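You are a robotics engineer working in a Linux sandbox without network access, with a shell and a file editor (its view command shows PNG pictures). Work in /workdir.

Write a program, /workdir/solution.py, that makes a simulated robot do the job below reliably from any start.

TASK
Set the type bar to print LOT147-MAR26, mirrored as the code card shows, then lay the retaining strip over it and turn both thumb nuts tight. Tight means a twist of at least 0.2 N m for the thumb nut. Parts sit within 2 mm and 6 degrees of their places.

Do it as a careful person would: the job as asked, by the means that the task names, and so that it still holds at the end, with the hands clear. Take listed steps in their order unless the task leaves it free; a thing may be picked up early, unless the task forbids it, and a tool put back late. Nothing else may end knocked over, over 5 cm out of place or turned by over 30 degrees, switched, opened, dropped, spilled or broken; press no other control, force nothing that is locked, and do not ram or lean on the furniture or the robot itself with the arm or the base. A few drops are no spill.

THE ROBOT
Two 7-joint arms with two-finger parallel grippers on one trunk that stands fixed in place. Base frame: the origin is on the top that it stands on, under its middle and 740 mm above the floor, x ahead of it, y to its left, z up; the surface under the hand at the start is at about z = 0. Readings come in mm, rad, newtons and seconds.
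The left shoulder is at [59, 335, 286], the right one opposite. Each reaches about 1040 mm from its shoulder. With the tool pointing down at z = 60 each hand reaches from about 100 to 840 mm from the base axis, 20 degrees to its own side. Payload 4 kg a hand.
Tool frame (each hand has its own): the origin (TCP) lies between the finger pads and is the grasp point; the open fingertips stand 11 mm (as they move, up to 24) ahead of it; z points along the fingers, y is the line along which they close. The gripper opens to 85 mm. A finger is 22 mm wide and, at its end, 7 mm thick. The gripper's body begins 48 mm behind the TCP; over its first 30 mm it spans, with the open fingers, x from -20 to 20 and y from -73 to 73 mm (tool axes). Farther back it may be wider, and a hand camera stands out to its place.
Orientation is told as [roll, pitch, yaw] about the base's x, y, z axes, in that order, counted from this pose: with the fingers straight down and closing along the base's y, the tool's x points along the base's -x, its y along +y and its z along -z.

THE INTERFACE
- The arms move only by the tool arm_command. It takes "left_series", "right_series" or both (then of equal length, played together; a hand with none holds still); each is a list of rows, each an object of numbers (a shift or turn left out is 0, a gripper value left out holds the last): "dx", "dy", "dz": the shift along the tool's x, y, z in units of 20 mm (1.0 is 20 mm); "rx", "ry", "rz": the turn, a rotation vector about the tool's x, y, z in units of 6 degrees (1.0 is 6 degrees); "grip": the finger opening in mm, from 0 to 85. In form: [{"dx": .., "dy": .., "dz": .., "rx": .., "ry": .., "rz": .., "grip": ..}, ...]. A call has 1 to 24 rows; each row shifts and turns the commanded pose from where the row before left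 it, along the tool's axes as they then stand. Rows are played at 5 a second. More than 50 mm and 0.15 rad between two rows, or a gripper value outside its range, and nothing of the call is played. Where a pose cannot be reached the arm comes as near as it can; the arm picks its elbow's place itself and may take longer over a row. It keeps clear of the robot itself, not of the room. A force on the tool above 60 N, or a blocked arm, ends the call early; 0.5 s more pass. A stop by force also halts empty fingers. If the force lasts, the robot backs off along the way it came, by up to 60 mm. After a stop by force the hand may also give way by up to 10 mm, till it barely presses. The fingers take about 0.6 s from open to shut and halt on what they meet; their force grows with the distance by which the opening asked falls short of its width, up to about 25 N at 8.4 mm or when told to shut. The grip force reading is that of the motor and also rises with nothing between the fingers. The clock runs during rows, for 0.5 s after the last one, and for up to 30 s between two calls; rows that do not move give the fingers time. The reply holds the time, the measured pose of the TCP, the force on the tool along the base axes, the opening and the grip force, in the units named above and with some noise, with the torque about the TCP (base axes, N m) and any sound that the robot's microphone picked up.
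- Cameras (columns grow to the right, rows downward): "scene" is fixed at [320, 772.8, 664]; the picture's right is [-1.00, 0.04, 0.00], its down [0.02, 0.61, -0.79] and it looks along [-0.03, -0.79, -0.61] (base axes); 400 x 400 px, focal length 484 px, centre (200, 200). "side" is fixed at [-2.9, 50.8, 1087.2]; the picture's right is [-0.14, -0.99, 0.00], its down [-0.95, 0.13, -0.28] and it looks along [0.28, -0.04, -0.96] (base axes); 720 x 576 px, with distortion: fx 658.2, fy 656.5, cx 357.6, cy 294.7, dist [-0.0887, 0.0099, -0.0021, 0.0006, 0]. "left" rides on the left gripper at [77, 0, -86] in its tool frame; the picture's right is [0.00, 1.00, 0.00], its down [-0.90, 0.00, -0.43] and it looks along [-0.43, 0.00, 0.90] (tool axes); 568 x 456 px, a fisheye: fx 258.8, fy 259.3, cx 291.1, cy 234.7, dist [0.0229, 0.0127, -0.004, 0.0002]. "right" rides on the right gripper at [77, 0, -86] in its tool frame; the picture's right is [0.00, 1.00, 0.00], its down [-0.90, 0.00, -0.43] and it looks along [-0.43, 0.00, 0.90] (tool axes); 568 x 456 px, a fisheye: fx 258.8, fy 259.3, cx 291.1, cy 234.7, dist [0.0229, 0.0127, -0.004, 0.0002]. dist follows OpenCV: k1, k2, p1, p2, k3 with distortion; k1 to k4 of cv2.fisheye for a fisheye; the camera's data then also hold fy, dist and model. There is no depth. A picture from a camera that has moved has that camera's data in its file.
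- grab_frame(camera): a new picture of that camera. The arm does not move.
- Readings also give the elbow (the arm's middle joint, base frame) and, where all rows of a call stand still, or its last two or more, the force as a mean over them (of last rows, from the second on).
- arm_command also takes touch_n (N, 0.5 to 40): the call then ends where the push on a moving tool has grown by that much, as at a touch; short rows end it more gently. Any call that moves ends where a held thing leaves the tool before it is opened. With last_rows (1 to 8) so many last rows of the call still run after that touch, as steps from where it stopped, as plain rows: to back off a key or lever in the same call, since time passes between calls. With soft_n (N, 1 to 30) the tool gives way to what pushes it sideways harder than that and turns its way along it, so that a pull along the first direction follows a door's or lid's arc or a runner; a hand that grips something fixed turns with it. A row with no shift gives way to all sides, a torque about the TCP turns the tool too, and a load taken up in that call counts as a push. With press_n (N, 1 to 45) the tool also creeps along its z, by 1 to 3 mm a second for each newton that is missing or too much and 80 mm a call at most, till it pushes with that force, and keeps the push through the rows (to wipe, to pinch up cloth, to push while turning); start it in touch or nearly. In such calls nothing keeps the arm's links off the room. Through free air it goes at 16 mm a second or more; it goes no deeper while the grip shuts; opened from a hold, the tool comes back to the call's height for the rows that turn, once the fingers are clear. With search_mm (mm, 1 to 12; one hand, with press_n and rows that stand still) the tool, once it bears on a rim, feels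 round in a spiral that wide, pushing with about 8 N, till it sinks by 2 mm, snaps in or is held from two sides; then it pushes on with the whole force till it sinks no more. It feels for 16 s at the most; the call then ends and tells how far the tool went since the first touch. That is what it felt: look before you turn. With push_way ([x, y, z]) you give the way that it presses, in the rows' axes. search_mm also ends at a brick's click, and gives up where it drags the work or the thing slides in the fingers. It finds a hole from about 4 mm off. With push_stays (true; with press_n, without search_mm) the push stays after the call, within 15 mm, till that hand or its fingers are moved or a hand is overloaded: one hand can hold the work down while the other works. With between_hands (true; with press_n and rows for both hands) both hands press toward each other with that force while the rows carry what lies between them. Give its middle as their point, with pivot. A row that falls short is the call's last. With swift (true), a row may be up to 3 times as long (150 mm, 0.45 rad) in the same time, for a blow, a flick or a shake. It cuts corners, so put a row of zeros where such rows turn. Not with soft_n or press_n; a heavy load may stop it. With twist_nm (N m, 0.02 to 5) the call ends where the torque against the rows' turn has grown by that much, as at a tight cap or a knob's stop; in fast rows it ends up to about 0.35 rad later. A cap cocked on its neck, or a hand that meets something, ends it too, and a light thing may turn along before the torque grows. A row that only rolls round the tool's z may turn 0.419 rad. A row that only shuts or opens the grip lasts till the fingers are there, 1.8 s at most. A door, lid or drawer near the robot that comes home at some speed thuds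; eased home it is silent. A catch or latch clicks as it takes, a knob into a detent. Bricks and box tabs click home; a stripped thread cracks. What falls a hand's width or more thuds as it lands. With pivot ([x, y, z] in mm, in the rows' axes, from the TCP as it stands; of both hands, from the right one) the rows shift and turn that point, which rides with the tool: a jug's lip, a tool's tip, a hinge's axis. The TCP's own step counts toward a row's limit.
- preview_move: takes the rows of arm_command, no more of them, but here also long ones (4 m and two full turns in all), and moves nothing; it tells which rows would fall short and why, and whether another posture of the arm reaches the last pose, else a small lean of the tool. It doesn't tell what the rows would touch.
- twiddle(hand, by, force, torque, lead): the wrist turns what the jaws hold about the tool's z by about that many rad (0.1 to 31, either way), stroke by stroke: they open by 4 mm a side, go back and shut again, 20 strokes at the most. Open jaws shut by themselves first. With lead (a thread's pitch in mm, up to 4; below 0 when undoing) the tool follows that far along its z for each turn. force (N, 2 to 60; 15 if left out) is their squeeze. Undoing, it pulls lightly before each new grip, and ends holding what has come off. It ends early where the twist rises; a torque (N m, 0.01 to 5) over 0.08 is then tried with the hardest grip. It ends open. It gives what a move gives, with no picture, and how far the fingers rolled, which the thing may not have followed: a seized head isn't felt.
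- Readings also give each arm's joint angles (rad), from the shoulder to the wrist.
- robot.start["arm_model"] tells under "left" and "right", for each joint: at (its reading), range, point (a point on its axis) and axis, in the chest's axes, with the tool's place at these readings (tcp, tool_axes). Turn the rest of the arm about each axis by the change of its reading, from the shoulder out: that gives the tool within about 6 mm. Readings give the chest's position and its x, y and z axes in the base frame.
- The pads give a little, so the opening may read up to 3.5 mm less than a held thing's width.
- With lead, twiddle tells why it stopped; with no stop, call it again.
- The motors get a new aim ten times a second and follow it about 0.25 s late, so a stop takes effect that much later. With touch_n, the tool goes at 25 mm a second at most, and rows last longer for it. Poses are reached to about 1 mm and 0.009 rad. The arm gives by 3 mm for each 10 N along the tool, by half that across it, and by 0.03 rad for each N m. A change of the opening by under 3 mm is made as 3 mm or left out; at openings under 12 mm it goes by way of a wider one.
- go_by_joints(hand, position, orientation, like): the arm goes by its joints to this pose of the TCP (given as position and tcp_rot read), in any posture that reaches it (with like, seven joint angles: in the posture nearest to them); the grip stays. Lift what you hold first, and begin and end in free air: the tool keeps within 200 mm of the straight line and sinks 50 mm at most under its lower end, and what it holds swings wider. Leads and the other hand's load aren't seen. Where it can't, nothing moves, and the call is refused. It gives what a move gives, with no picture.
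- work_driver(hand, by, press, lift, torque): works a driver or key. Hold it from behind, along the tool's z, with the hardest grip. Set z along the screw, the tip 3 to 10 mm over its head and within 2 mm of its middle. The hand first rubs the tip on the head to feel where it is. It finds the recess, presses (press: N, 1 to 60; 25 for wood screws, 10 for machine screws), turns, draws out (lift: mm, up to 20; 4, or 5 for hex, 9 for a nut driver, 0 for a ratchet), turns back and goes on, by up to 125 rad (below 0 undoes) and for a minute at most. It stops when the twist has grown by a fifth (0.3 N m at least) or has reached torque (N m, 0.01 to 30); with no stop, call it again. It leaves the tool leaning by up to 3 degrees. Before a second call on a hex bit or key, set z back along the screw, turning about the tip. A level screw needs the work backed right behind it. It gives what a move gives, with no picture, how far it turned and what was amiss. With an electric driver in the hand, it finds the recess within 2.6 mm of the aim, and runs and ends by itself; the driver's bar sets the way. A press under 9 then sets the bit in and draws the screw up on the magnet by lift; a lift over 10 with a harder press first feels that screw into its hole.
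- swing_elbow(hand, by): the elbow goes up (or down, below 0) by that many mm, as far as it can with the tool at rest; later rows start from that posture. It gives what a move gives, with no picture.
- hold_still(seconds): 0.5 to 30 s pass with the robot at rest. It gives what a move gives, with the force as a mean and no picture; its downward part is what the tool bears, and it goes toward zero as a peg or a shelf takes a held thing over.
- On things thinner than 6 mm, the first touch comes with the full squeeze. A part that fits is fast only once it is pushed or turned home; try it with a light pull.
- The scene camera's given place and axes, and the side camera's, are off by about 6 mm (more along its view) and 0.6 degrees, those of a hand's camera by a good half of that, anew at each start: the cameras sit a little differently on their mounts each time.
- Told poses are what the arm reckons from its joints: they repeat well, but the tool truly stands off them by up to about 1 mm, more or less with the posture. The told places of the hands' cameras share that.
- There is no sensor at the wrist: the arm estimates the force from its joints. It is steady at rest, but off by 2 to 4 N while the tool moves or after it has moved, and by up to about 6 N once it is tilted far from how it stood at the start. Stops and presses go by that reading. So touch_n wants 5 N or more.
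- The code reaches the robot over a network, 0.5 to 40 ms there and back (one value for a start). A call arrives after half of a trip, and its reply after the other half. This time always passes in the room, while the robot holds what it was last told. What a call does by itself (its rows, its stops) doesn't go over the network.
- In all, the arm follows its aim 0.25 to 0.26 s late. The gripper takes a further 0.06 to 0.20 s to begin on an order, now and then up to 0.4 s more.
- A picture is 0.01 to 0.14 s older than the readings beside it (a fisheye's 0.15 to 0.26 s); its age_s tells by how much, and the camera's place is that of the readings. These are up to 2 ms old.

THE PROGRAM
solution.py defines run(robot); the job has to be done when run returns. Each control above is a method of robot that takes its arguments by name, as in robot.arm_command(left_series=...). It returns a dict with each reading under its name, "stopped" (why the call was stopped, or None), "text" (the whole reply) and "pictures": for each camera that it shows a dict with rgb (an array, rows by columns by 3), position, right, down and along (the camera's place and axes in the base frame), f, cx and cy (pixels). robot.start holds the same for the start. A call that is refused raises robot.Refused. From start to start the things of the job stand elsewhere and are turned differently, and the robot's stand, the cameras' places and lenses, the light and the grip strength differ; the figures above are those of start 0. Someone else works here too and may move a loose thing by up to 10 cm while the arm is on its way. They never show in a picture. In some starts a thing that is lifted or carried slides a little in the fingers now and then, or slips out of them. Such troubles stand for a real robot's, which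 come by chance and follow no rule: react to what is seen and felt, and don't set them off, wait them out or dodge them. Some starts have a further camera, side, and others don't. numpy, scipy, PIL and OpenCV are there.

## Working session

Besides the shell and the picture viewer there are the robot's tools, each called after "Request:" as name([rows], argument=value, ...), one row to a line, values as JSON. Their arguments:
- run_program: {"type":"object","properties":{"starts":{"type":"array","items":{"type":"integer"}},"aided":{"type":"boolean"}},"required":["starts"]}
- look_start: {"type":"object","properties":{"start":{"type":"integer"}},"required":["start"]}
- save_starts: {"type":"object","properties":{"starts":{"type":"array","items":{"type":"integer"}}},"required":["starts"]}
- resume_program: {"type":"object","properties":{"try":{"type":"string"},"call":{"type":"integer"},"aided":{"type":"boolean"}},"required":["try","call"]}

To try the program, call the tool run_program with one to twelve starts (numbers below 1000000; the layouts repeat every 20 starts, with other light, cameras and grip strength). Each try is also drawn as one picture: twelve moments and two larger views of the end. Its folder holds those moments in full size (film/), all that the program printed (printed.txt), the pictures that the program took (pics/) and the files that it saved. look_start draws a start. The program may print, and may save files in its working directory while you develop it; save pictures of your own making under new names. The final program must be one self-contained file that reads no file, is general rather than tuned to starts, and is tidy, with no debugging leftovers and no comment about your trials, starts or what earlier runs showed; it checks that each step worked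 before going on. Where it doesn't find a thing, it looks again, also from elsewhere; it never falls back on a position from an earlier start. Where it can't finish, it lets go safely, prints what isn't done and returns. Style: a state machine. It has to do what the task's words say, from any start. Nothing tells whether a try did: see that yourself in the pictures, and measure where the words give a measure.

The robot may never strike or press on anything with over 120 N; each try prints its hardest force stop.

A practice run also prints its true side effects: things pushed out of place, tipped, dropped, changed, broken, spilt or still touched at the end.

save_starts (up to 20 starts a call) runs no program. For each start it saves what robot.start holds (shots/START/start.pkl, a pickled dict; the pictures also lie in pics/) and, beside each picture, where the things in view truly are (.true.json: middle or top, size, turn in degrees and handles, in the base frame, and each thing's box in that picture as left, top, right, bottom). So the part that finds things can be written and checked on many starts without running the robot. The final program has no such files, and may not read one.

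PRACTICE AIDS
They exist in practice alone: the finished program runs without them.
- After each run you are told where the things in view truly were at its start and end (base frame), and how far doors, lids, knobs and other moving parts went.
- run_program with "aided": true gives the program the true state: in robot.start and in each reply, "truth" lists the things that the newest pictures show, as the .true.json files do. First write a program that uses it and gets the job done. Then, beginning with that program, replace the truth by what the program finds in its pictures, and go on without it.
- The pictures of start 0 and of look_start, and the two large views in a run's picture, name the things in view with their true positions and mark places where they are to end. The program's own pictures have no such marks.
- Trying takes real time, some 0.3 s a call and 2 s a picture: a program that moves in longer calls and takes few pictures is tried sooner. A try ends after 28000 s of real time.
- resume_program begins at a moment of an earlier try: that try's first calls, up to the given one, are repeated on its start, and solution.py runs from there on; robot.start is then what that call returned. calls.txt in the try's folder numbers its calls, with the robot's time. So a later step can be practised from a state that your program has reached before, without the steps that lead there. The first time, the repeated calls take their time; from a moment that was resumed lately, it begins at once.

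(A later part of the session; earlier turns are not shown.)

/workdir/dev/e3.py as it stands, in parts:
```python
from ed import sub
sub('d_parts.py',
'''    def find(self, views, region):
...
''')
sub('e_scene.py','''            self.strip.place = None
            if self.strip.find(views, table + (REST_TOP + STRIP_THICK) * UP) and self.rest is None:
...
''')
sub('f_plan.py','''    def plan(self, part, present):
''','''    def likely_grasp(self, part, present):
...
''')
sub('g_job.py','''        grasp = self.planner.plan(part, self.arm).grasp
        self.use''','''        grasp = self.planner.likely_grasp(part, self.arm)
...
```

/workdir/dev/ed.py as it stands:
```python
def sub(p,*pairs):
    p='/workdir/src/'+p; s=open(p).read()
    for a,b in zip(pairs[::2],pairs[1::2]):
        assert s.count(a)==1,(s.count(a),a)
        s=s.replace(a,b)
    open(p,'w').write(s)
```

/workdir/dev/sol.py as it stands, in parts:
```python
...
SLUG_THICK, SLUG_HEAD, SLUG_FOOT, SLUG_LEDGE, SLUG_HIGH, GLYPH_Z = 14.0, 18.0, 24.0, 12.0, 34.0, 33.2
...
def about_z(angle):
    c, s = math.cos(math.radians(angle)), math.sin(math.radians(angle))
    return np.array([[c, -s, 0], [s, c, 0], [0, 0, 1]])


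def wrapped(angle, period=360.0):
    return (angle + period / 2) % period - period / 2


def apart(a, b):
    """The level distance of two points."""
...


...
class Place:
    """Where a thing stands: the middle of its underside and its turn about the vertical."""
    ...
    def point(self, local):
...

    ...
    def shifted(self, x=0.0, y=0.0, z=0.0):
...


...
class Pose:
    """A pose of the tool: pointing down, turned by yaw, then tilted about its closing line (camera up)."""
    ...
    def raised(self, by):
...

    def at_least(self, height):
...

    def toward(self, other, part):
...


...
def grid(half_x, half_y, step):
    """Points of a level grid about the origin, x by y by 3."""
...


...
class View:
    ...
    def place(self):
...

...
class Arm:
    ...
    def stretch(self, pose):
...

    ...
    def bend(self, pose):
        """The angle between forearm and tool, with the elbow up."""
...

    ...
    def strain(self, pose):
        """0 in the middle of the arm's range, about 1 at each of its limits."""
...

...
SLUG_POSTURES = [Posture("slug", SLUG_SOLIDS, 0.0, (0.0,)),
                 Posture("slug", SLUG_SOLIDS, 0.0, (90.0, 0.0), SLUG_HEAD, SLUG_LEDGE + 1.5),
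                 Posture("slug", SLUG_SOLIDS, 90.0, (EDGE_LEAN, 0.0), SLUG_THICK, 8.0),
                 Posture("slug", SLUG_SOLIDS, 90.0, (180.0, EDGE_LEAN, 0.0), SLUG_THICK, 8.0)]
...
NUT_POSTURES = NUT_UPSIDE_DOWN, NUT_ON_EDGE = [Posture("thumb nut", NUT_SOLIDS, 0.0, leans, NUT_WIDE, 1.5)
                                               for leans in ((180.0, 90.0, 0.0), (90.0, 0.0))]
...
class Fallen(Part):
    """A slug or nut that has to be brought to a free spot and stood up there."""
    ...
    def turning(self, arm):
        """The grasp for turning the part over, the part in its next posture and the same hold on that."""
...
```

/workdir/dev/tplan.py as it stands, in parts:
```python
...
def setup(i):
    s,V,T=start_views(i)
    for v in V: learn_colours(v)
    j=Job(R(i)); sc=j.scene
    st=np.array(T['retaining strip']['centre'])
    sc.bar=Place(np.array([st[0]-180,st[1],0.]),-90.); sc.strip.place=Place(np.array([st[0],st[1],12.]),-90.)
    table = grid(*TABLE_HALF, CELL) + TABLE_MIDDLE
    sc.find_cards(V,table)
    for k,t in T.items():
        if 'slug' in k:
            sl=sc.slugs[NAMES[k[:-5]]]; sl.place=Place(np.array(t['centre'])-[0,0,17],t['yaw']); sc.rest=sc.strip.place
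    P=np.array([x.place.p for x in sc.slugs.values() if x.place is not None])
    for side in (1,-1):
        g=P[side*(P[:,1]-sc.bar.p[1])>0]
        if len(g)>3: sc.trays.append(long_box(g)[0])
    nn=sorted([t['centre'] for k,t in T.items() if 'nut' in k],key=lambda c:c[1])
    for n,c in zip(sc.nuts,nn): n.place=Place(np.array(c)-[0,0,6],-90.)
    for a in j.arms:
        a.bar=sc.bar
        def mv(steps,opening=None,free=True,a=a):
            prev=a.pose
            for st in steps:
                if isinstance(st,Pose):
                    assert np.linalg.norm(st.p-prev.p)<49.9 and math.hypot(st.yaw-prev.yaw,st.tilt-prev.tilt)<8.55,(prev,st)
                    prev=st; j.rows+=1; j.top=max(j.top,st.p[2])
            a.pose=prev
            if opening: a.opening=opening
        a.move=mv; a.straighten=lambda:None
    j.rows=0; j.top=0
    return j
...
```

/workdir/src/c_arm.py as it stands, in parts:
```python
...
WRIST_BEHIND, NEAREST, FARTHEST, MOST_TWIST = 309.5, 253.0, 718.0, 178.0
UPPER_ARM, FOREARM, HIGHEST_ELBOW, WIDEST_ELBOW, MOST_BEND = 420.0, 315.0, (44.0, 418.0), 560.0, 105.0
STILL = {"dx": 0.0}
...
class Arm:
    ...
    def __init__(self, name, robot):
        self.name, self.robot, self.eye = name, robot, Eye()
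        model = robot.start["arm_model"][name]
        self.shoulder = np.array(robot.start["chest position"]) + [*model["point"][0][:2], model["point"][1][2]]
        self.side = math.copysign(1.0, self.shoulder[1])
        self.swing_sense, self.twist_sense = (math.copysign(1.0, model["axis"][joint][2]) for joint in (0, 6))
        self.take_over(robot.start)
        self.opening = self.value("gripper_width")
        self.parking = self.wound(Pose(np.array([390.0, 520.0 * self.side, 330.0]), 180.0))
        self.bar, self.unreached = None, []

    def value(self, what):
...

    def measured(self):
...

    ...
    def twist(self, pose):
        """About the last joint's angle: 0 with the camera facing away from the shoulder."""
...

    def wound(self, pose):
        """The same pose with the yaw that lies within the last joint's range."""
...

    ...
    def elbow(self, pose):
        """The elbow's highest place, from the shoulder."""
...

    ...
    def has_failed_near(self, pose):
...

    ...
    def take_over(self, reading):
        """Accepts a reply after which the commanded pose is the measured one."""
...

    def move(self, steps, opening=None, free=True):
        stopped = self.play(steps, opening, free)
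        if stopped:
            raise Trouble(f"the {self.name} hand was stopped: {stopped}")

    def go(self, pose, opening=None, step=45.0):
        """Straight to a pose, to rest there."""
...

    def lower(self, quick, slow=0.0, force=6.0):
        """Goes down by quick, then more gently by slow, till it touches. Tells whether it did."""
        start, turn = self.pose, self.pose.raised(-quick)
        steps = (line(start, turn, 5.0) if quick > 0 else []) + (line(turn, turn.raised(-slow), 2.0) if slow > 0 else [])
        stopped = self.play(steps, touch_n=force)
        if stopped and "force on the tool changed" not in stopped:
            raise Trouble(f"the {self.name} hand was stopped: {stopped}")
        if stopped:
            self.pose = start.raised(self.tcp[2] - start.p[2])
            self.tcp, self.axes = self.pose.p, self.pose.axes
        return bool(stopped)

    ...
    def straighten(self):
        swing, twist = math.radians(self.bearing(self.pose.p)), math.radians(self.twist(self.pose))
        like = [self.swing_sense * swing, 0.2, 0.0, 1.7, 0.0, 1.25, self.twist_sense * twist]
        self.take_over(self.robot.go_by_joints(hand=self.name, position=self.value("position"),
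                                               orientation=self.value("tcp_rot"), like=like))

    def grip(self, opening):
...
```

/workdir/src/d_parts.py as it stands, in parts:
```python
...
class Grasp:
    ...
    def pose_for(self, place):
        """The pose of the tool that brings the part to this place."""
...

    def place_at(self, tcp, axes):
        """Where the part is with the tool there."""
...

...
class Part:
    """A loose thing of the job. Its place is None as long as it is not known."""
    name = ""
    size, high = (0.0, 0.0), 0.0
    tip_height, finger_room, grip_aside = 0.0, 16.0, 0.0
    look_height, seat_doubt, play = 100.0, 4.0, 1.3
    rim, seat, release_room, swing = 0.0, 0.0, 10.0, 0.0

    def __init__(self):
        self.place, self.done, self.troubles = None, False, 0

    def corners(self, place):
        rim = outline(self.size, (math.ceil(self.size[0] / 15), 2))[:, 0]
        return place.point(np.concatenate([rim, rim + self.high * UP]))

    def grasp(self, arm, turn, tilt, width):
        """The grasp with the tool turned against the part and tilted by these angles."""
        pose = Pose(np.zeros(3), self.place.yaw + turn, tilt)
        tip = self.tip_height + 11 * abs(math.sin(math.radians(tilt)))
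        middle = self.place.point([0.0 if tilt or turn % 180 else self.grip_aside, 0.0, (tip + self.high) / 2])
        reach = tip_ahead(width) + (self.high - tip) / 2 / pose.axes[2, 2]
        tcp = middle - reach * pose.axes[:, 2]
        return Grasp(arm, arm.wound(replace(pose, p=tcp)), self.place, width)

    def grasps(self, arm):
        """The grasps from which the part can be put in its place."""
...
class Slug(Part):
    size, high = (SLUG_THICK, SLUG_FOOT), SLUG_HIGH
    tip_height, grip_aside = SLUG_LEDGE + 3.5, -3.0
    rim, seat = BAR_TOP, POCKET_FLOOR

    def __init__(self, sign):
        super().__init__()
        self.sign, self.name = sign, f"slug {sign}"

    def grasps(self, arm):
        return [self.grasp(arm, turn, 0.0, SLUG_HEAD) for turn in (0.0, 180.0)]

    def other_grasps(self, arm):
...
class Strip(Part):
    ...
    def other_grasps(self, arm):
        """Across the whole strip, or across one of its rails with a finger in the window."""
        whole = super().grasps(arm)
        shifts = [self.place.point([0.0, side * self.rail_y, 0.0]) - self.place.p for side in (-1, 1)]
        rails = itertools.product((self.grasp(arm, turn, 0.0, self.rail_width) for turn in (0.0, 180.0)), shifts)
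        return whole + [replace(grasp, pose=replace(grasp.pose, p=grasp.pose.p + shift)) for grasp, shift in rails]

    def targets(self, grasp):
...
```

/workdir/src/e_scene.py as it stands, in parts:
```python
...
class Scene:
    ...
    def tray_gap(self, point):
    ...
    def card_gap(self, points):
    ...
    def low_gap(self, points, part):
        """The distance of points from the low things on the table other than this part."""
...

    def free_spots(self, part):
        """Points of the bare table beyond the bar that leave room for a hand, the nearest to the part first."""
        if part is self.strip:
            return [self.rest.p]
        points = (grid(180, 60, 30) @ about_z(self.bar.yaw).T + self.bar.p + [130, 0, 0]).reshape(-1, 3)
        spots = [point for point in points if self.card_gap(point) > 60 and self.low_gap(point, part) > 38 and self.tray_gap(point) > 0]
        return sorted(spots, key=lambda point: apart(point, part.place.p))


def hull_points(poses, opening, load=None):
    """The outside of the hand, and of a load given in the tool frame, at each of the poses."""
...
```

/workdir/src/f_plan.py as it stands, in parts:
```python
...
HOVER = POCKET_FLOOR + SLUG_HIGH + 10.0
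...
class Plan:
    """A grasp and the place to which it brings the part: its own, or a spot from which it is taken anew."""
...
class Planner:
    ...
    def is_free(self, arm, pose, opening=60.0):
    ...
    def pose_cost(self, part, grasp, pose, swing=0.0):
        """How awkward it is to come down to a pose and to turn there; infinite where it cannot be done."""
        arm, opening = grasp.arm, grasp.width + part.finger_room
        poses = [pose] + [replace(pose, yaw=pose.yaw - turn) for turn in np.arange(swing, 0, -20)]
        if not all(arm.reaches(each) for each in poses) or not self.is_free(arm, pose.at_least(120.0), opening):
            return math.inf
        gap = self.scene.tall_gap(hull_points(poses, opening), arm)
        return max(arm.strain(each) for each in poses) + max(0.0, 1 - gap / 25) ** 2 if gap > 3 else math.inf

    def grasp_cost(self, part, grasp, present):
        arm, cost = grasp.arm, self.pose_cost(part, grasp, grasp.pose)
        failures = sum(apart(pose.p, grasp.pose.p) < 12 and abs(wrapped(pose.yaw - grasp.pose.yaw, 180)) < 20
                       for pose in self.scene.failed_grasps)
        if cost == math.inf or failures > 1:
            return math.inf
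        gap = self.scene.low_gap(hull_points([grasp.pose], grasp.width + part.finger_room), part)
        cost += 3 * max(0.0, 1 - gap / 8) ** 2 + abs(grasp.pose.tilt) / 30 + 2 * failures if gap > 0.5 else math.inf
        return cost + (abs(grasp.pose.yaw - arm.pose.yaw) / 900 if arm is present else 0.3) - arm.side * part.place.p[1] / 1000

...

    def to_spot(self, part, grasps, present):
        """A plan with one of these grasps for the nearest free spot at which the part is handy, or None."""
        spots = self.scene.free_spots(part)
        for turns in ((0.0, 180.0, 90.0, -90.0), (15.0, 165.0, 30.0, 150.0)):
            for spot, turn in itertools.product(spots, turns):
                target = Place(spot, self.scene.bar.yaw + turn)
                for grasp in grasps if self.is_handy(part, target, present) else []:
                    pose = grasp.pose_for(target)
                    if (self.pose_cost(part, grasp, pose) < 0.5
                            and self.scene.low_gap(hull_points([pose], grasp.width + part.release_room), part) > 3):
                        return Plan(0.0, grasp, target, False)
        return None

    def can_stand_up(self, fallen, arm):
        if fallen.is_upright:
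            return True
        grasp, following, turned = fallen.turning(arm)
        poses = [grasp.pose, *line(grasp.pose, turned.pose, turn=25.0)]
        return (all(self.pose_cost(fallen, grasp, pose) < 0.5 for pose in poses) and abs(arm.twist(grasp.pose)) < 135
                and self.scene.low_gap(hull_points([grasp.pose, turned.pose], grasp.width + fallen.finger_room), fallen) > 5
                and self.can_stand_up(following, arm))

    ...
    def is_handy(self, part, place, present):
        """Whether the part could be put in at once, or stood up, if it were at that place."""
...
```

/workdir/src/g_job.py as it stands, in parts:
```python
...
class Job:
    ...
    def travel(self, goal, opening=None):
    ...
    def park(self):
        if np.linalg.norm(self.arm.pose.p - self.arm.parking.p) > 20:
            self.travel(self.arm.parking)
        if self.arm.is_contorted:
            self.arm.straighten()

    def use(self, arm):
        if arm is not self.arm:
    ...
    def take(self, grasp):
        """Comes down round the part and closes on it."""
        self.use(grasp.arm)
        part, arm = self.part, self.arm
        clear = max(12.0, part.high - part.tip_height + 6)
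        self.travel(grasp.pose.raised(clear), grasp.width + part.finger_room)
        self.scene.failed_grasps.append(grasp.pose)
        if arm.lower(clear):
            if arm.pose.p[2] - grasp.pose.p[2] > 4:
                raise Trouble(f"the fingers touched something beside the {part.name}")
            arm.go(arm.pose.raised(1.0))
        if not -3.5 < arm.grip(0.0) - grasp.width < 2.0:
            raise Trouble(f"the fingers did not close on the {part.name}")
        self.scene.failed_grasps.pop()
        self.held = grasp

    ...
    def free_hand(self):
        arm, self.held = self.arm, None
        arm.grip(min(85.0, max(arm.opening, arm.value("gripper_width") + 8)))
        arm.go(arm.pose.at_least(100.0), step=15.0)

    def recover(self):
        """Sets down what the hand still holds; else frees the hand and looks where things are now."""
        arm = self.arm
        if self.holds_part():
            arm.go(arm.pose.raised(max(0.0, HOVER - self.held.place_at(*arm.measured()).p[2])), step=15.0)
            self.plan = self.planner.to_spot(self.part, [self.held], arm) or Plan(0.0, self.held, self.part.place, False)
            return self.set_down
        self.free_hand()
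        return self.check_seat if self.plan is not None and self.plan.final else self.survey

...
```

```bash
cd /workdir; rm -rf src_bak3; cp -r src src_bak3; cd dev; cat > e1.py <<'EOF'
from ed import sub
sub('c_arm.py',
 '560.0, 105.0', '560.0, 112.0',
 '''        self.parking = self.wound(Pose(np.array([390.0, 520.0 * self.side, 330.0]), 180.0))
''','''        self.parking = self.wound(Pose(np.array([390.0, 520.0 * self.side, 330.0]), 180.0))
        self.at_ease = self.wound(Pose(np.array([400.0, 200.0 * self.side, 220.0]), 180.0))
''',
 '''    def move(self, steps, opening=None, free=True):
''','''    def clear_elbow(self):
        """An elbow that has swung inward would be in the other arm's way."""
        for _ in range(2):
            if apart(self.value("elbow"), self.shoulder + self.elbow(self.pose)) > 60:
                self.reading = self.robot.swing_elbow(hand=self.name, by=100.0)

    def move(self, steps, opening=None, free=True):
''',
 '''    def lower(self, quick, slow=0.0, force=6.0):
''','''    def back_out(self, height):
        """Goes up to that height. Where the arm has just fallen short, it also draws back from its limit."""
        above = self.pose.at_least(height)
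        is_stuck = self.has_failed_near(self.pose) and self.pose.p[2] > 70
        self.go(above.toward(self.at_ease, 0.2) if is_stuck else above, step=15.0)

    def lower(self, quick, slow=0.0, force=6.0):
''',
 '''        self.take_over(self.robot.go_by_joints(hand=self.name, position=self.value("position"),
                                               orientation=self.value("tcp_rot"), like=like))
''','''        with suppress(self.robot.Refused):
            self.take_over(self.robot.go_by_joints(hand=self.name, position=self.value("position"),
                                                   orientation=self.value("tcp_rot"), like=like))
''')
sub('g_job.py',
 '''            self.arm.straighten()
''','''            self.arm.straighten()
        self.arm.clear_elbow()
''',
 '''        arm.go(arm.pose.at_least(100.0), step=15.0)
''','''        arm.back_out(100.0)
''',
 '''            arm.go(arm.pose.raised(max(0.0, HOVER - self.held.place_at(*arm.measured()).p[2])), step=15.0)
''','''            arm.back_out(arm.pose.p[2] + HOVER - self.held.place_at(*arm.measured()).p[2])
''',
 '''        self.travel(grasp.pose.raised(clear), grasp.width + part.finger_room)
        self.scene.failed_grasps.append(grasp.pose)
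''','''        self.scene.failed_grasps.append(grasp.pose)
        self.travel(grasp.pose.raised(clear), grasp.width + part.finger_room)
''')
sub('e_scene.py',
 '''    def free_spots(self, part):
        """Points of the bare table beyond the bar that leave room for a hand, the nearest to the part first."""
        if part is self.strip:
            return [self.rest.p]
        points = (grid(180, 60, 30) @ about_z(self.bar.yaw).T + self.bar.p + [130, 0, 0]).reshape(-1, 3)
        spots = [point for point in points if self.card_gap(point) > 60 and self.low_gap(point, part) > 38 and self.tray_gap(point) > 0]
        return sorted(spots, key=lambda point: apart(point, part.place.p))
''','''    def is_bare(self, point, part):
        """Whether the table round a point leaves room for the part and a hand."""
        return self.card_gap(point) > 60 and self.low_gap(point, part) > 38 and self.tray_gap(point) > 0

    def failures_near(self, pose):
        return sum(apart(other.p, pose.p) < 12 and abs(wrapped(other.yaw - pose.yaw, 180)) < 20 for other in self.failed_grasps)
''')
sub('f_plan.py',
 '''not self.is_free(arm, pose.at_least(120.0), opening)''', '''not self.is_free(arm, pose.at_least(120.0 - 30 * (abs(pose.tilt) > 30)), opening)''',
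 '''        arm, cost = grasp.arm, self.pose_cost(part, grasp, grasp.pose)
        failures = sum(apart(pose.p, grasp.pose.p) < 12 and abs(wrapped(pose.yaw - grasp.pose.yaw, 180)) < 20
                       for pose in self.scene.failed_grasps)
''','''        arm, cost, failures = grasp.arm, self.pose_cost(part, grasp, grasp.pose), self.scene.failures_near(grasp.pose)
''',
 '''    def to_spot(self, part, grasps, present):
        """A plan with one of these grasps for the nearest free spot at which the part is handy, or None."""
        spots = self.scene.free_spots(part)
        for turns in ((0.0, 180.0, 90.0, -90.0), (15.0, 165.0, 30.0, 150.0)):
            for spot, turn in itertools.product(spots, turns):
                target = Place(spot, self.scene.bar.yaw + turn)
                for grasp in grasps if self.is_handy(part, target, present) else []:
                    pose = grasp.pose_for(target)
                    if (self.pose_cost(part, grasp, pose) < 0.5
                            and self.scene.low_gap(hull_points([pose], grasp.width + part.release_room), part) > 3):
                        return Plan(0.0, grasp, target, False)
        return None
''','''    def spots(self, part):
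        """Free places to set the part down on, the best first. What has to be turned over is laid in line with an arm."""
        scene = self.scene
        if part is scene.strip:
            return [Place(scene.rest.p, scene.bar.yaw + turn) for turn in (0.0, 180.0)]
        if isinstance(part, Fallen) and not part.is_upright:
            turns = ((0.0,), (-15.0, 15.0))
            places = [Place(arm.shoulder * [1, 1, 0] + about_z(bearing) @ [reach, 0.0, 0.0], bearing + 180)
                      for arm in scene.arms for reach in (522.0, 535.0) for bearing in -arm.side * np.arange(20.0, 70.0, 2.0)]
        else:
            turns = ((0.0, 180.0, 90.0, -90.0), (15.0, 165.0, 30.0, 150.0))
            places = [Place(point, scene.bar.yaw) for point in scene.bar.shifted(y=130.0).point(grid(180, 60, 30)).reshape(-1, 3)]
        places = sorted((place for place in places if scene.is_bare(place.p, part)), key=lambda place: apart(place.p, part.place.p))
        return [Place(place.p, place.yaw + turn) for some in turns for place in places for turn in some]

    def to_spot(self, part, grasps, present):
        """A plan with one of these grasps for the best spot at which the part is handy, or None."""
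        for target in (spot for spot in self.spots(part) if self.is_handy(part, spot, present)):
            for grasp in grasps:
                pose = grasp.pose_for(target)
                if (self.pose_cost(part, grasp, pose) < 0.5
                        and self.scene.low_gap(hull_points([pose], grasp.width + part.release_room), part) > 1.5):
                    return Plan(0.0, grasp, target, False)
        return None
''',
 '''        return (all(self.pose_cost(fallen, grasp, pose) < 0.5 for pose in poses) and abs(arm.twist(grasp.pose)) < 135
''','''        return (abs(arm.twist(grasp.pose)) < 35 and not self.scene.failures_near(grasp.pose)
                and all(self.pose_cost(fallen, grasp, pose) < 0.8 for pose in poses)
''')
sub('d_parts.py',
 '''        """Across the whole strip, or across one of its rails with a finger in the window."""
        whole = super().grasps(arm)
        shifts = [self.place.point([0.0, side * self.rail_y, 0.0]) - self.place.p for side in (-1, 1)]
        rails = itertools.product((self.grasp(arm, turn, 0.0, self.rail_width) for turn in (0.0, 180.0)), shifts)
        return whole + [replace(grasp, pose=replace(grasp.pose, p=grasp.pose.p + shift)) for grasp, shift in rails]
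''','''        """Across the whole strip, or across one of its rails with a finger in the window."""
        holds = ((0.0, self.size[1]), (-self.rail_y, self.rail_width), (self.rail_y, self.rail_width))
        return [self.grasp(arm, turn, 0.0, width, (x, y))
                for x in (0.0, -30.0, 30.0) for y, width in holds for turn in (0.0, 180.0)]
''',
 '''    def grasp(self, arm, turn, tilt, width):
        """The grasp with the tool turned against the part and tilted by these angles."""
''','''    def grasp(self, arm, turn, tilt, width, at=(0.0, 0.0)):
        """The grasp at a point of the part, with the tool turned against it and tilted by these angles."""
''',
 '''        middle = self.place.point([0.0 if tilt or turn % 180 else self.grip_aside, 0.0, (tip + self.high) / 2])
''','''        middle = self.place.point([*at, (tip + self.high) / 2])
''',
 '''    tip_height, finger_room, grip_aside = 0.0, 16.0, 0.0
''','''    tip_height, finger_room = 0.0, 16.0
''',
 '''    tip_height, grip_aside = SLUG_LEDGE + 3.5, -3.0
''','''    tip_height = SLUG_LEDGE + 3.5
''',
 '''        return [self.grasp(arm, turn, 0.0, SLUG_HEAD) for turn in (0.0, 180.0)]
''','''        """The fingers stand a little aside, away from the slug in the pocket before."""
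        return [self.grasp(arm, turn, 0.0, SLUG_HEAD, (-3.0, 0.0)) for turn in (0.0, 180.0)]
''')
EOF
python e1.py && sed -i 's/a.straighten=lambda:None/a.straighten=a.clear_elbow=lambda:None/' tplan.py && python tfall.py 2>&1 | cut -c1-420
```

```text
0 4s 0:!![ 353. -161.    0.]no hand can take the fallen slug | 1:!![136. 219.   0.]no hand can take the fallen slug | 2:!![457. 221.   0.]no hand can take the fallen slug | 3:!![ 430. -326.    0.]no hand can take the fallen thumb nut | 4:!![191. 254.   0.]no hand can take the fallen slug
1 1s 0:!![173. 119.   0.]no hand can take the fallen slug | 1:!![473. 130.   0.]no hand can take the fallen slug | 2:!![383.  18.   0.]no hand can take the fallen slug | 3:!![ 338. -113.    0.]no hand can take the fallen thumb nut | 4:!![159. 233.   0.]no hand can take the fallen slug
2 2s 0:!![214. 264.   0.]no hand can take the fallen slug | 1:!![ 333. -141.    0.]no hand can take the fallen slug | 2:!![200. 309.   0.]no hand can take the fallen slug | 3:!![167.  90.   0.]no hand can take the fallen thumb nut | 4:!![275. 164.   0.]no hand can take the fallen slug
3 1s 0:!![455. 328.   0.]no hand can take the fallen slug | 1:!![432. 337.   0.]no hand can take the fallen slug | 2:!![182. 331.   0.]no hand can take the fallen slug | 3:!![319. -40.   0.]no hand can take the fallen thumb nut | 4:!![144. 162.   0.]no hand can take the fallen slug
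4 2s 0:!![140. 153.   0.]no hand can take the fallen slug | 1:!![153. 239.   0.]no hand can take the fallen slug | 2:!![ 327. -169.    0.]no hand can take the fallen slug | 3:!![275. 223.   0.]no hand can take the fallen thumb nut | 4:!![272. 287.   0.]no hand can take the fallen slug
5 1s 0:!![133. -94.   0.]no hand can take the fallen slug | 1:!![ 460. -261.    0.]no hand can take the fallen slug | 2:!![151. -83.   0.]no hand can take the fallen slug | 3:!![301. 334.   0.]no hand can take the fallen thumb nut | 4:!![438.   7.   0.]no hand can take the fallen slug
6 2s 0:!![ 431. -177.    0.]no hand can take the fallen slug | 1:!![365. 150.   0.]no hand can take the fallen slug | 2:!![268. 287.   0.]no hand can take the fallen slug | 3:!![ 313. -288.    0.]no hand can take the fallen thumb nut | 4:!![196. 121.   0.]no hand can take the fallen slug
7 4s 0:rl[122, -163]@107 tw-31>-11b73>106 | 1:!![155.  -0.   0.]no hand can take the fallen slug | 2:!![ 384. -289.    0.]no hand can take the fallen slug | 3:!![ 366. -127.    0.]no hand can take the fallen thumb nut | 4:rl[122, -163]@107 tw-31>-11b73>106
8 3s 0:!![359. 290.   0.]no hand can take the fallen slug | 1:!![478. 197.   0.]no hand can take the fallen slug | 2:!![243. 208.   0.]no hand can take the fallen slug | 3:!![169. -65.   0.]no hand can take the fallen thumb nut | 4:!![ 376. -144.    0.]no hand can take the fallen slug
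9 5s 0:!![156. -17.   0.]no hand can take the fallen slug | 1:!![379.  48.   0.]no hand can take the fallen slug | 2:!![316. 219.   0.]no hand can take the fallen slug | 3:!![394. -43.   0.]no hand can take the fallen thumb nut | 4:!![175. 158.   0.]no hand can take the fallen slug
10 3s 0:!![197. 254.   0.]no hand can take the fallen slug | 1:!![366. -96.   0.]no hand can take the fallen slug | 2:!![ 138. -236.    0.]no hand can take the fallen slug | 3:!![ 325. -341.    0.]no hand can take the fallen thumb nut | 4:!![381. 102.   0.]no hand can take the fallen slug
11 3s 0:!![ 156. -178.    0.]no hand can take the fallen slug | 1:!![183.  63.   0.]no hand can take the fallen slug | 2:!![ 178. -131.    0.]no hand can take the fallen slug | 3:!![ 220. -299.    0.]no hand can take the fallen thumb nut | 4:!![ 333. -216.    0.]no hand can take the fallen slug
12 4s 0:!![168. -34.   0.]no hand can take the fallen slug | 1:!![211. 174.   0.]no hand can take the fallen slug | 2:!![198. 312.   0.]no hand can take the fallen slug | 3:!![191.  60.   0.]no hand can take the fallen thumb nut | 4:!![190.  54.   0.]no hand can take the fallen slug
13 5s 0:!![349. -60.   0.]no hand can take the fallen slug | 1:!![373.  60.   0.]no hand can take the fallen slug | 2:!![210. 137.   0.]no hand can take the fallen slug | 3:!![198. 330.   0.]no hand can take the fallen thumb nut | 4:!![437. 276.   0.]no hand can take the fallen slug
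14 2s 0:!![156.  36.   0.]no hand can take the fallen slug | 1:!![154. 191.   0.]no hand can take the fallen slug | 2:!![ 269. -144.    0.]no hand can take the fallen slug | 3:!![325. -79.   0.]no hand can take the fallen thumb nut | 4:!![ 337. -112.    0.]no hand can take the fallen slug
15 1s 0:!![321.  79.   0.]no hand can take the fallen slug | 1:!![436. 309.   0.]no hand can take the fallen slug | 2:!![134. -12.   0.]no hand can take the fallen slug | 3:!![470. 278.   0.]no hand can take the fallen thumb nut | 4:!![341.  11.   0.]no hand can take the fallen slug
16 2s 0:!![ 358. -176.    0.]no hand can take the fallen slug | 1:!![397.  80.   0.]no hand can take the fallen slug | 2:!![228. 161.   0.]no hand can take the fallen slug | 3:!![223. 254.   0.]no hand can take the fallen thumb nut | 4:!![261. -19.   0.]no hand can take the fallen slug
17 2s 0:!![344. 115.   0.]no hand can take the fallen slug | 1:!![160.  57.   0.]no hand can take the fallen slug | 2:!![ 159. -124.    0.]no hand can take the fallen slug | 3:!![394. -10.   0.]no hand can take the fallen thumb nut | 4:!![132. 155.   0.]no hand can take the fallen slug
18 2s 0:!![170. 118.   0.]no hand can take the fallen slug | 1:!![194. -55.   0.]no hand can take the fallen slug | 2:!![172. -51.   0.]no hand can take the fallen slug | 3:!![180. 174.   0.]no hand can take the fallen thumb nut | 4:!![226. 307.   0.]no hand can take the fallen slug
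19 1s 0:!![314. -25.   0.]no hand can take the fallen slug | 1:!![ 395. -268.    0.]no hand can take the fallen slug | 2:!![ 133. -145.    0.]no hand can take the fallen slug | 3:!![277. 324.   0.]no hand can take the fallen thumb nut | 4:!![ 463. -329.    0.]no hand can take the fallen slug
(90.0, 0.0) [34. 24.] 14.0 [22.9  0.  24.3] [-17.3   0.   39.9] -34.0
(97.76516601842533, 0.0) [36.5 14. ] 25.4 [18.6  0.  24.2] [-15.4   0.   33.5] -41.76516601842533
(180.0, 97.76516601842533, 0.0) [24. 14.] 34.0 [22.7  0.  24.2] [-3.9  0.  34.7] -26.234833981574667
(97.76516601842533, 0.0) [36.5 14. ] 25.4 [18.6  0.  24.2] [-15.4   0.   33.5] -41.76516601842533
(180.0, 90.0, 0.0) [26. 26.] 12.0 [14.6  0.  24.1] [-18.1   0.   27.6] -34.0
(90.0, 0.0) [12. 26.] 26.0 [21.6  0.  24.1] [-11.1   0.   27.6] -34.0
```

```bash
cd /workdir/dev; cat > t50.py <<'EOF'
from tplan import *
j=setup(7); sc=j.scene; pl=j.planner
a=j.arms[0]
print(sc.bar.p, [ (t.p,t.yaw) for t in sc.trays], sc.rest.p)
for po in SLUG_POSTURES[1:3]+NUT_POSTURES:
  for reach in (490,500,510,520,535,550,565):
    b=-50; p=a.shoulder*[1,1,0]+about_z(b)@[reach,0,0]
    f=Fallen(po,Place(p,b+180)); g,nx,tn=f.turning(a)
    print(po.leans,reach,[ (round(a.stretch(q)),round(a.bend(q)),round(a.twist(q)),round(a.strain(q),2)) for q in (g.pose,g.pose.at_least(90),tn.pose,tn.pose.at_least(90))])
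for i in range(20):
    j=setup(i); sc=j.scene
    f=Fallen(SLUG_POSTURES[1],Place(np.array([300.,0,0])))
    sp=j.planner.spots(f)
    print(i,np.round(sc.bar.p),len(sp)//3,[np.round(s.p[:2]).tolist() for s in sp[:len(sp)//3][:8]])
EOF
python t50.py
```

```text
[215.  50.   0.] [(array([330.49996948, 324.49996948,   0.        ]), -86.74805426597595), (array([ 256.02282715, -272.19873047,    0.        ]), -94.33230590820312)] [395.  50.  12.]
(90.0, 0.0) 490 [(228, 89, 0, np.float64(3.94)), (212, 76, 0, np.float64(7.02)), (680, 99, 0, 0.0), (683, 104, 0, 0.0)]
(90.0, 0.0) 500 [(238, 86, 0, np.float64(2.61)), (222, 73, 0, np.float64(5.07)), (690, 102, 0, 0.0), (693, 106, 0, np.float64(0.0))]
(90.0, 0.0) 510 [(247, 83, 0, np.float64(1.55)), (232, 71, 0, np.float64(3.44)), (700, 104, 0, np.float64(0.09)), (703, 109, 0, np.float64(0.16))]
(90.0, 0.0) 520 [(256, 80, 0, np.float64(0.75)), (242, 68, 0, np.float64(2.12)), (710, 108, 0, np.float64(0.49)), (713, 113, 0, np.float64(0.64))]
(90.0, 0.0) 535 [(270, 76, 0, np.float64(0.09)), (257, 65, 0, np.float64(0.74)), (725, 114, 0, np.float64(1.68)), (728, 120, 0, np.float64(1.95))]
(90.0, 0.0) 550 [(285, 73, 0, 0.0), (271, 62, 0, np.float64(0.07)), (740, 126, 0, np.float64(3.6)), (743, 130, 0, np.float64(3.97))]
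(90.0, 0.0) 565 [(299, 70, 0, 0.0), (286, 59, 0, 0.0), (755, 127, 0, np.float64(6.23)), (758, 132, 0, np.float64(6.71))]
(97.76516601842533, 0.0) 490 [(232, 88, 0, np.float64(3.33)), (216, 75, 0, np.float64(6.15)), (712, 113, 0, np.float64(0.57)), (712, 118, 0, np.float64(0.6))]
(97.76516601842533, 0.0) 500 [(242, 85, 0, np.float64(2.12)), (226, 72, 0, np.float64(4.33)), (722, 117, 0, np.float64(1.33)), (722, 122, 0, np.float64(1.38))]
(97.76516601842533, 0.0) 510 [(251, 82, 0, np.float64(1.17)), (236, 70, 0, np.float64(2.83)), (732, 124, 0, np.float64(2.41)), (732, 129, 0, np.float64(2.48))]
(97.76516601842533, 0.0) 520 [(260, 79, 0, np.float64(0.5)), (246, 68, 0, np.float64(1.65)), (742, 131, 0, np.float64(3.81)), (742, 136, 0, np.float64(3.9))]
(97.76516601842533, 0.0) 535 [(274, 75, 0, np.float64(0.02)), (261, 64, 0, np.float64(0.47)), (757, 134, 0, np.float64(6.52)), (757, 139, 0, np.float64(6.62))]
(97.76516601842533, 0.0) 550 [(289, 72, 0, 0.0), (276, 61, 0, np.float64(0.01)), (772, 136, 0, np.float64(9.94)), (772, 141, 0, np.float64(10.06))]
(97.76516601842533, 0.0) 565 [(303, 69, 0, 0.0), (291, 58, 0, 0.0), (787, 139, 0, np.float64(14.08)), (787, 145, 0, np.float64(14.23))]
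(180.0, 90.0, 0.0) 490 [(236, 86, 0, np.float64(2.82)), (220, 74, 0, np.float64(5.39)), (681, 98, 0, 0.0), (684, 104, 0, 0.0)]
(180.0, 90.0, 0.0) 500 [(245, 83, 0, np.float64(1.71)), (230, 71, 0, np.float64(3.7)), (691, 101, 0, 0.0), (694, 107, 0, np.float64(0.0))]
(180.0, 90.0, 0.0) 510 [(255, 81, 0, np.float64(0.87)), (240, 69, 0, np.float64(2.33)), (701, 104, 0, np.float64(0.11)), (704, 110, 0, np.float64(0.19))]
(180.0, 90.0, 0.0) 520 [(264, 78, 0, np.float64(0.31)), (250, 67, 0, np.float64(1.27)), (711, 107, 0, np.float64(0.53)), (714, 113, 0, np.float64(0.69))]
(180.0, 90.0, 0.0) 535 [(278, 74, 0, 0.0), (265, 63, 0, np.float64(0.28)), (726, 114, 0, np.float64(1.76)), (729, 120, 0, np.float64(2.04))]
(180.0, 90.0, 0.0) 550 [(293, 71, 0, 0.0), (280, 60, 0, 0.0), (741, 125, 0, np.float64(3.71)), (744, 130, 0, np.float64(4.11))]
(180.0, 90.0, 0.0) 565 [(307, 68, 0, 0.0), (295, 57, 0, 0.0), (756, 127, 0, np.float64(6.38)), (759, 132, 0, np.float64(6.89))]
(90.0, 0.0) 490 [(230, 88, 0, np.float64(3.75)), (213, 76, 0, np.float64(6.76)), (674, 97, 0, 0.0), (677, 102, 0, 0.0)]
(90.0, 0.0) 500 [(239, 85, 0, np.float64(2.45)), (223, 73, 0, np.float64(4.85)), (684, 99, 0, 0.0), (687, 105, 0, 0.0)]
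(90.0, 0.0) 510 [(248, 83, 0, np.float64(1.43)), (233, 71, 0, np.float64(3.26)), (694, 102, 0, np.float64(0.0)), (697, 107, 0, np.float64(0.02))]
(90.0, 0.0) 520 [(258, 80, 0, np.float64(0.67)), (243, 68, 0, np.float64(1.98)), (704, 105, 0, np.float64(0.2)), (707, 110, 0, np.float64(0.3))]
(90.0, 0.0) 535 [(272, 76, 0, np.float64(0.06)), (258, 65, 0, np.float64(0.65)), (719, 110, 0, np.float64(1.1)), (722, 116, 0, np.float64(1.32))]
(90.0, 0.0) 550 [(286, 73, 0, 0.0), (273, 62, 0, np.float64(0.04)), (734, 121, 0, np.float64(2.71)), (737, 129, 0, np.float64(3.05))]
(90.0, 0.0) 565 [(300, 69, 0, 0.0), (288, 59, 0, 0.0), (749, 126, 0, np.float64(5.05)), (752, 131, 0, np.float64(5.5))]
0 [215.   0.   0.] 15 [[321.0, -122.0], [321.0, 122.0], [305.0, -131.0], [305.0, 131.0], [327.0, -133.0], [327.0, 133.0], [289.0, -139.0], [289.0, 139.0]]
1 [ 265. -100.    0.] 1 [[344.0, -124.0]]
2 [265. -50.   0.] 8 [[367.0, -92.0], [381.0, 81.0], [352.0, -103.0], [337.0, -113.0], [374.0, -103.0], [359.0, -114.0], [344.0, -124.0], [256.0, 154.0]]
3 [215. -50.   0.] 11 [[305.0, -131.0], [289.0, -139.0], [311.0, -142.0], [272.0, 147.0], [295.0, -151.0], [256.0, 154.0], [278.0, 159.0], [470.0, 14.0]]
4 [265. -50.   0.] 12 [[367.0, -92.0], [352.0, -103.0], [337.0, -113.0], [374.0, -103.0], [359.0, -114.0], [344.0, -124.0], [256.0, 154.0], [260.0, 166.0]]
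5 [ 215. -100.    0.] 1 [[321.0, -122.0]]
6 [265.   0.   0.] 6 [[367.0, -92.0], [352.0, -103.0], [337.0, -113.0], [374.0, -103.0], [359.0, -114.0], [343.0, -124.0]]
7 [215.  50.   0.] 11 [[337.0, -113.0], [321.0, -122.0], [321.0, 122.0], [305.0, -131.0], [305.0, 131.0], [344.0, -124.0], [328.0, -133.0], [289.0, -139.0]]
8 [ 265. -100.    0.] 11 [[367.0, -93.0], [352.0, -103.0], [337.0, -113.0], [374.0, -103.0], [359.0, -114.0], [344.0, -124.0], [503.0, 53.0], [514.0, 46.0]]
9 [265. -50.   0.] 11 [[367.0, -92.0], [367.0, 92.0], [381.0, 81.0], [352.0, -103.0], [337.0, -113.0], [375.0, -103.0], [359.0, -114.0], [344.0, -124.0]]
10 [265. -50.   0.] 7 [[367.0, 92.0], [367.0, -92.0], [381.0, 81.0], [352.0, 103.0], [337.0, 113.0], [374.0, 103.0], [255.0, 154.0]]
11 [265. -50.   0.] 7 [[367.0, 93.0], [381.0, 82.0], [352.0, 103.0], [337.0, 113.0], [374.0, 103.0], [359.0, 114.0], [343.0, 124.0]]
12 [265. -50.   0.] 11 [[367.0, -92.0], [367.0, 92.0], [381.0, 81.0], [352.0, -103.0], [337.0, -113.0], [374.0, -103.0], [359.0, -114.0], [343.0, -124.0]]
13 [265. -50.   0.] 14 [[367.0, -92.0], [367.0, 93.0], [352.0, -103.0], [381.0, 82.0], [352.0, 103.0], [337.0, -112.0], [337.0, 113.0], [374.0, -103.0]]
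14 [215. -50.   0.] 6 [[321.0, -122.0], [305.0, -131.0], [289.0, -139.0], [273.0, 147.0], [256.0, 154.0], [261.0, 166.0]]
15 [215. -50.   0.] 0 []
16 [165.   0.   0.] 5 [[422.0, 45.0], [418.0, 67.0], [435.0, 33.0], [431.0, 55.0], [445.0, 42.0]]
17 [265. -50.   0.] 11 [[367.0, -92.0], [352.0, -103.0], [337.0, -113.0], [374.0, -103.0], [359.0, -114.0], [344.0, -124.0], [521.0, -85.0], [532.0, -79.0]]
18 [265.  50.   0.] 6 [[367.0, -93.0], [381.0, -82.0], [352.0, -103.0], [337.0, -113.0], [374.0, -103.0], [359.0, -114.0]]
19 [215. -50.   0.] 5 [[321.0, -122.0], [305.0, -131.0], [289.0, -139.0], [311.0, -142.0], [294.0, -151.0]]
```

```bash
cd /workdir/dev; ls -t ex*.py | head; for f in $(ls -t ex*.py | sed -n 2,4p); do echo "== $f"; cat $f; done; ls -t ../runs | head -12
```

```text
exk.py
exe.py
exd.py
exn.py
ex9.py
ex8.py
ex7.py
ex6.py
ex5.py
ex4.py
== exe.py


_begin, _carry, _put = Job.begin, Job.carry, Job.put_in
_rng = np.random.default_rng(int(abs(__import__("time").time() * 1000)) % 100000)
_dropped = {}
_DROPS = {"retaining strip": 3, "right thumb nut": 3, "left thumb nut": 2}
MOST_TROUBLES = 45


def _c(self):
    part, arm = self.part, self.arm
    if _dropped.get(part.name, 0) >= _DROPS.get(part.name, 0):
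        return _carry(self)
    _dropped[part.name] = _dropped.get(part.name, 0) + 1
    goal = self.held.pose_for(self.plan.target).raised(HOVER - self.plan.target.p[2])
    load = (self.part.corners(self.held.place) - self.held.pose.p) @ self.held.pose.axes
    route = self.planner.route(arm, goal, self.held.width, load)
    k = int(_rng.integers(1, max(2, len(route) - 3)))
    if _rng.random() < 0.5:
        k = max(1, len(route) - 4 - int(_rng.integers(0, 3)))
    log("   DROP at", _f(route[k]), k, len(route))
    rows = arm.rows(route[max(0, k - 20):][:24]) if k <= 20 else None
    if rows is None:
        arm.move(route[:k - 10])
        route, k = route[k - 10:], 10
        rows = arm.rows(route[:24])
    rows[max(0, k - 1)]["grip"] = arm.opening = min(85.0, self.held.width + 12)
    arm.take_over(self.robot.arm_command(**{f"{arm.name}_series": rows}))
    raise Trouble("dropped on purpose")


def _skip(self):
    nut = self.part
    self.held = None
    start = self.arm.pose
    for _ in range(3):
        self.stroke(start, 23.5)
    self.arm.move(line(start, start.raised(35.0), 15.0))
    nut.place, nut.done = self.plan.target, True
    return self.choose_part


Job.carry, Job.run_down = _c, _skip
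== exd.py

_begin, _carry = Job.begin, Job.carry
_rng = np.random.default_rng(int(abs(__import__("time").time() * 1000)) % 100000)
_dropped = {}


def _b(self):
    self.scene.steps = self.scene.steps[:3] + self.scene.steps[-3:-1]
    return _begin(self)


def _c(self):
    part, arm = self.part, self.arm
    if isinstance(part, Strip) or _dropped.get(part.name, 0) >= (2 if isinstance(part, Nut) else 1):
        return _carry(self)
    _dropped[part.name] = _dropped.get(part.name, 0) + 1
    goal = self.held.pose_for(self.plan.target).raised(HOVER - self.plan.target.p[2])
    route = self.planner.route(arm, goal, self.held.width)
    start = arm.pose
    far = _rng.uniform(60, 130)
    k = next((i for i, p in enumerate(route) if apart(p.p, start.p) > far), len(route) // 2)
    log("   DROP at", _f(route[k]))
    if k > 1:
        arm.move(route[:k - 1])
    arm.move(route[max(0, k - 1):k + 4], 45.0)
    raise Trouble("dropped on purpose")


Job.begin, Job.carry = _b, _c
== exn.py


_begin = Job.begin


def _b(self):
    self.scene.steps = [self.scene.strip] + self.scene.nuts
    return _begin(self)


Job.begin = _b


def _strokes(self, start, count):
    nut, arm = self.part, self.arm
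    for _ in range(count):
        start = start.raised(-THREAD_PITCH * nut.swing / 360).at_least(self.lowest)
        end = replace(start, yaw=start.yaw - nut.swing)
        arm.move([0.0], free=False)
        r0 = (arm.value("ft_force"), arm.value("ft_torque")[2], arm.value("gripper_width"), arm.value("grasp_force"))
        arm.move([*line(start, end, turn=23.5), end], free=False)
        r1 = (arm.value("ft_force"), arm.value("ft_torque")[2], arm.value("gripper_width"), round(arm.pose_reached().yaw - end.yaw, 1))
        snd = {k: v for k, v in arm.reading.items() if "sound" in k}
        arm.move([NUT_WIDE + nut.release_room, *line(end, start, turn=23.5)], free=False)
        tr = self.robot.grab_frame(camera=arm.name).get("truth") or []
        tr = [(t["centre"], t["yaw"], t.get("tilt")) for t in tr if "nut" in t["name"] and apart(t["centre"], start.p) < 20]
        log("   S", round(start.p[2], 1), r0, r1, "open", arm.value("ft_torque")[2], tr, snd)
    return start


Job.strokes = _strokes
025_start68
024_start0
023_start67
023_start69
023_start70
023_start68
022_start102
022_start101
022_start105
022_start106
022_start109
022_start103
```

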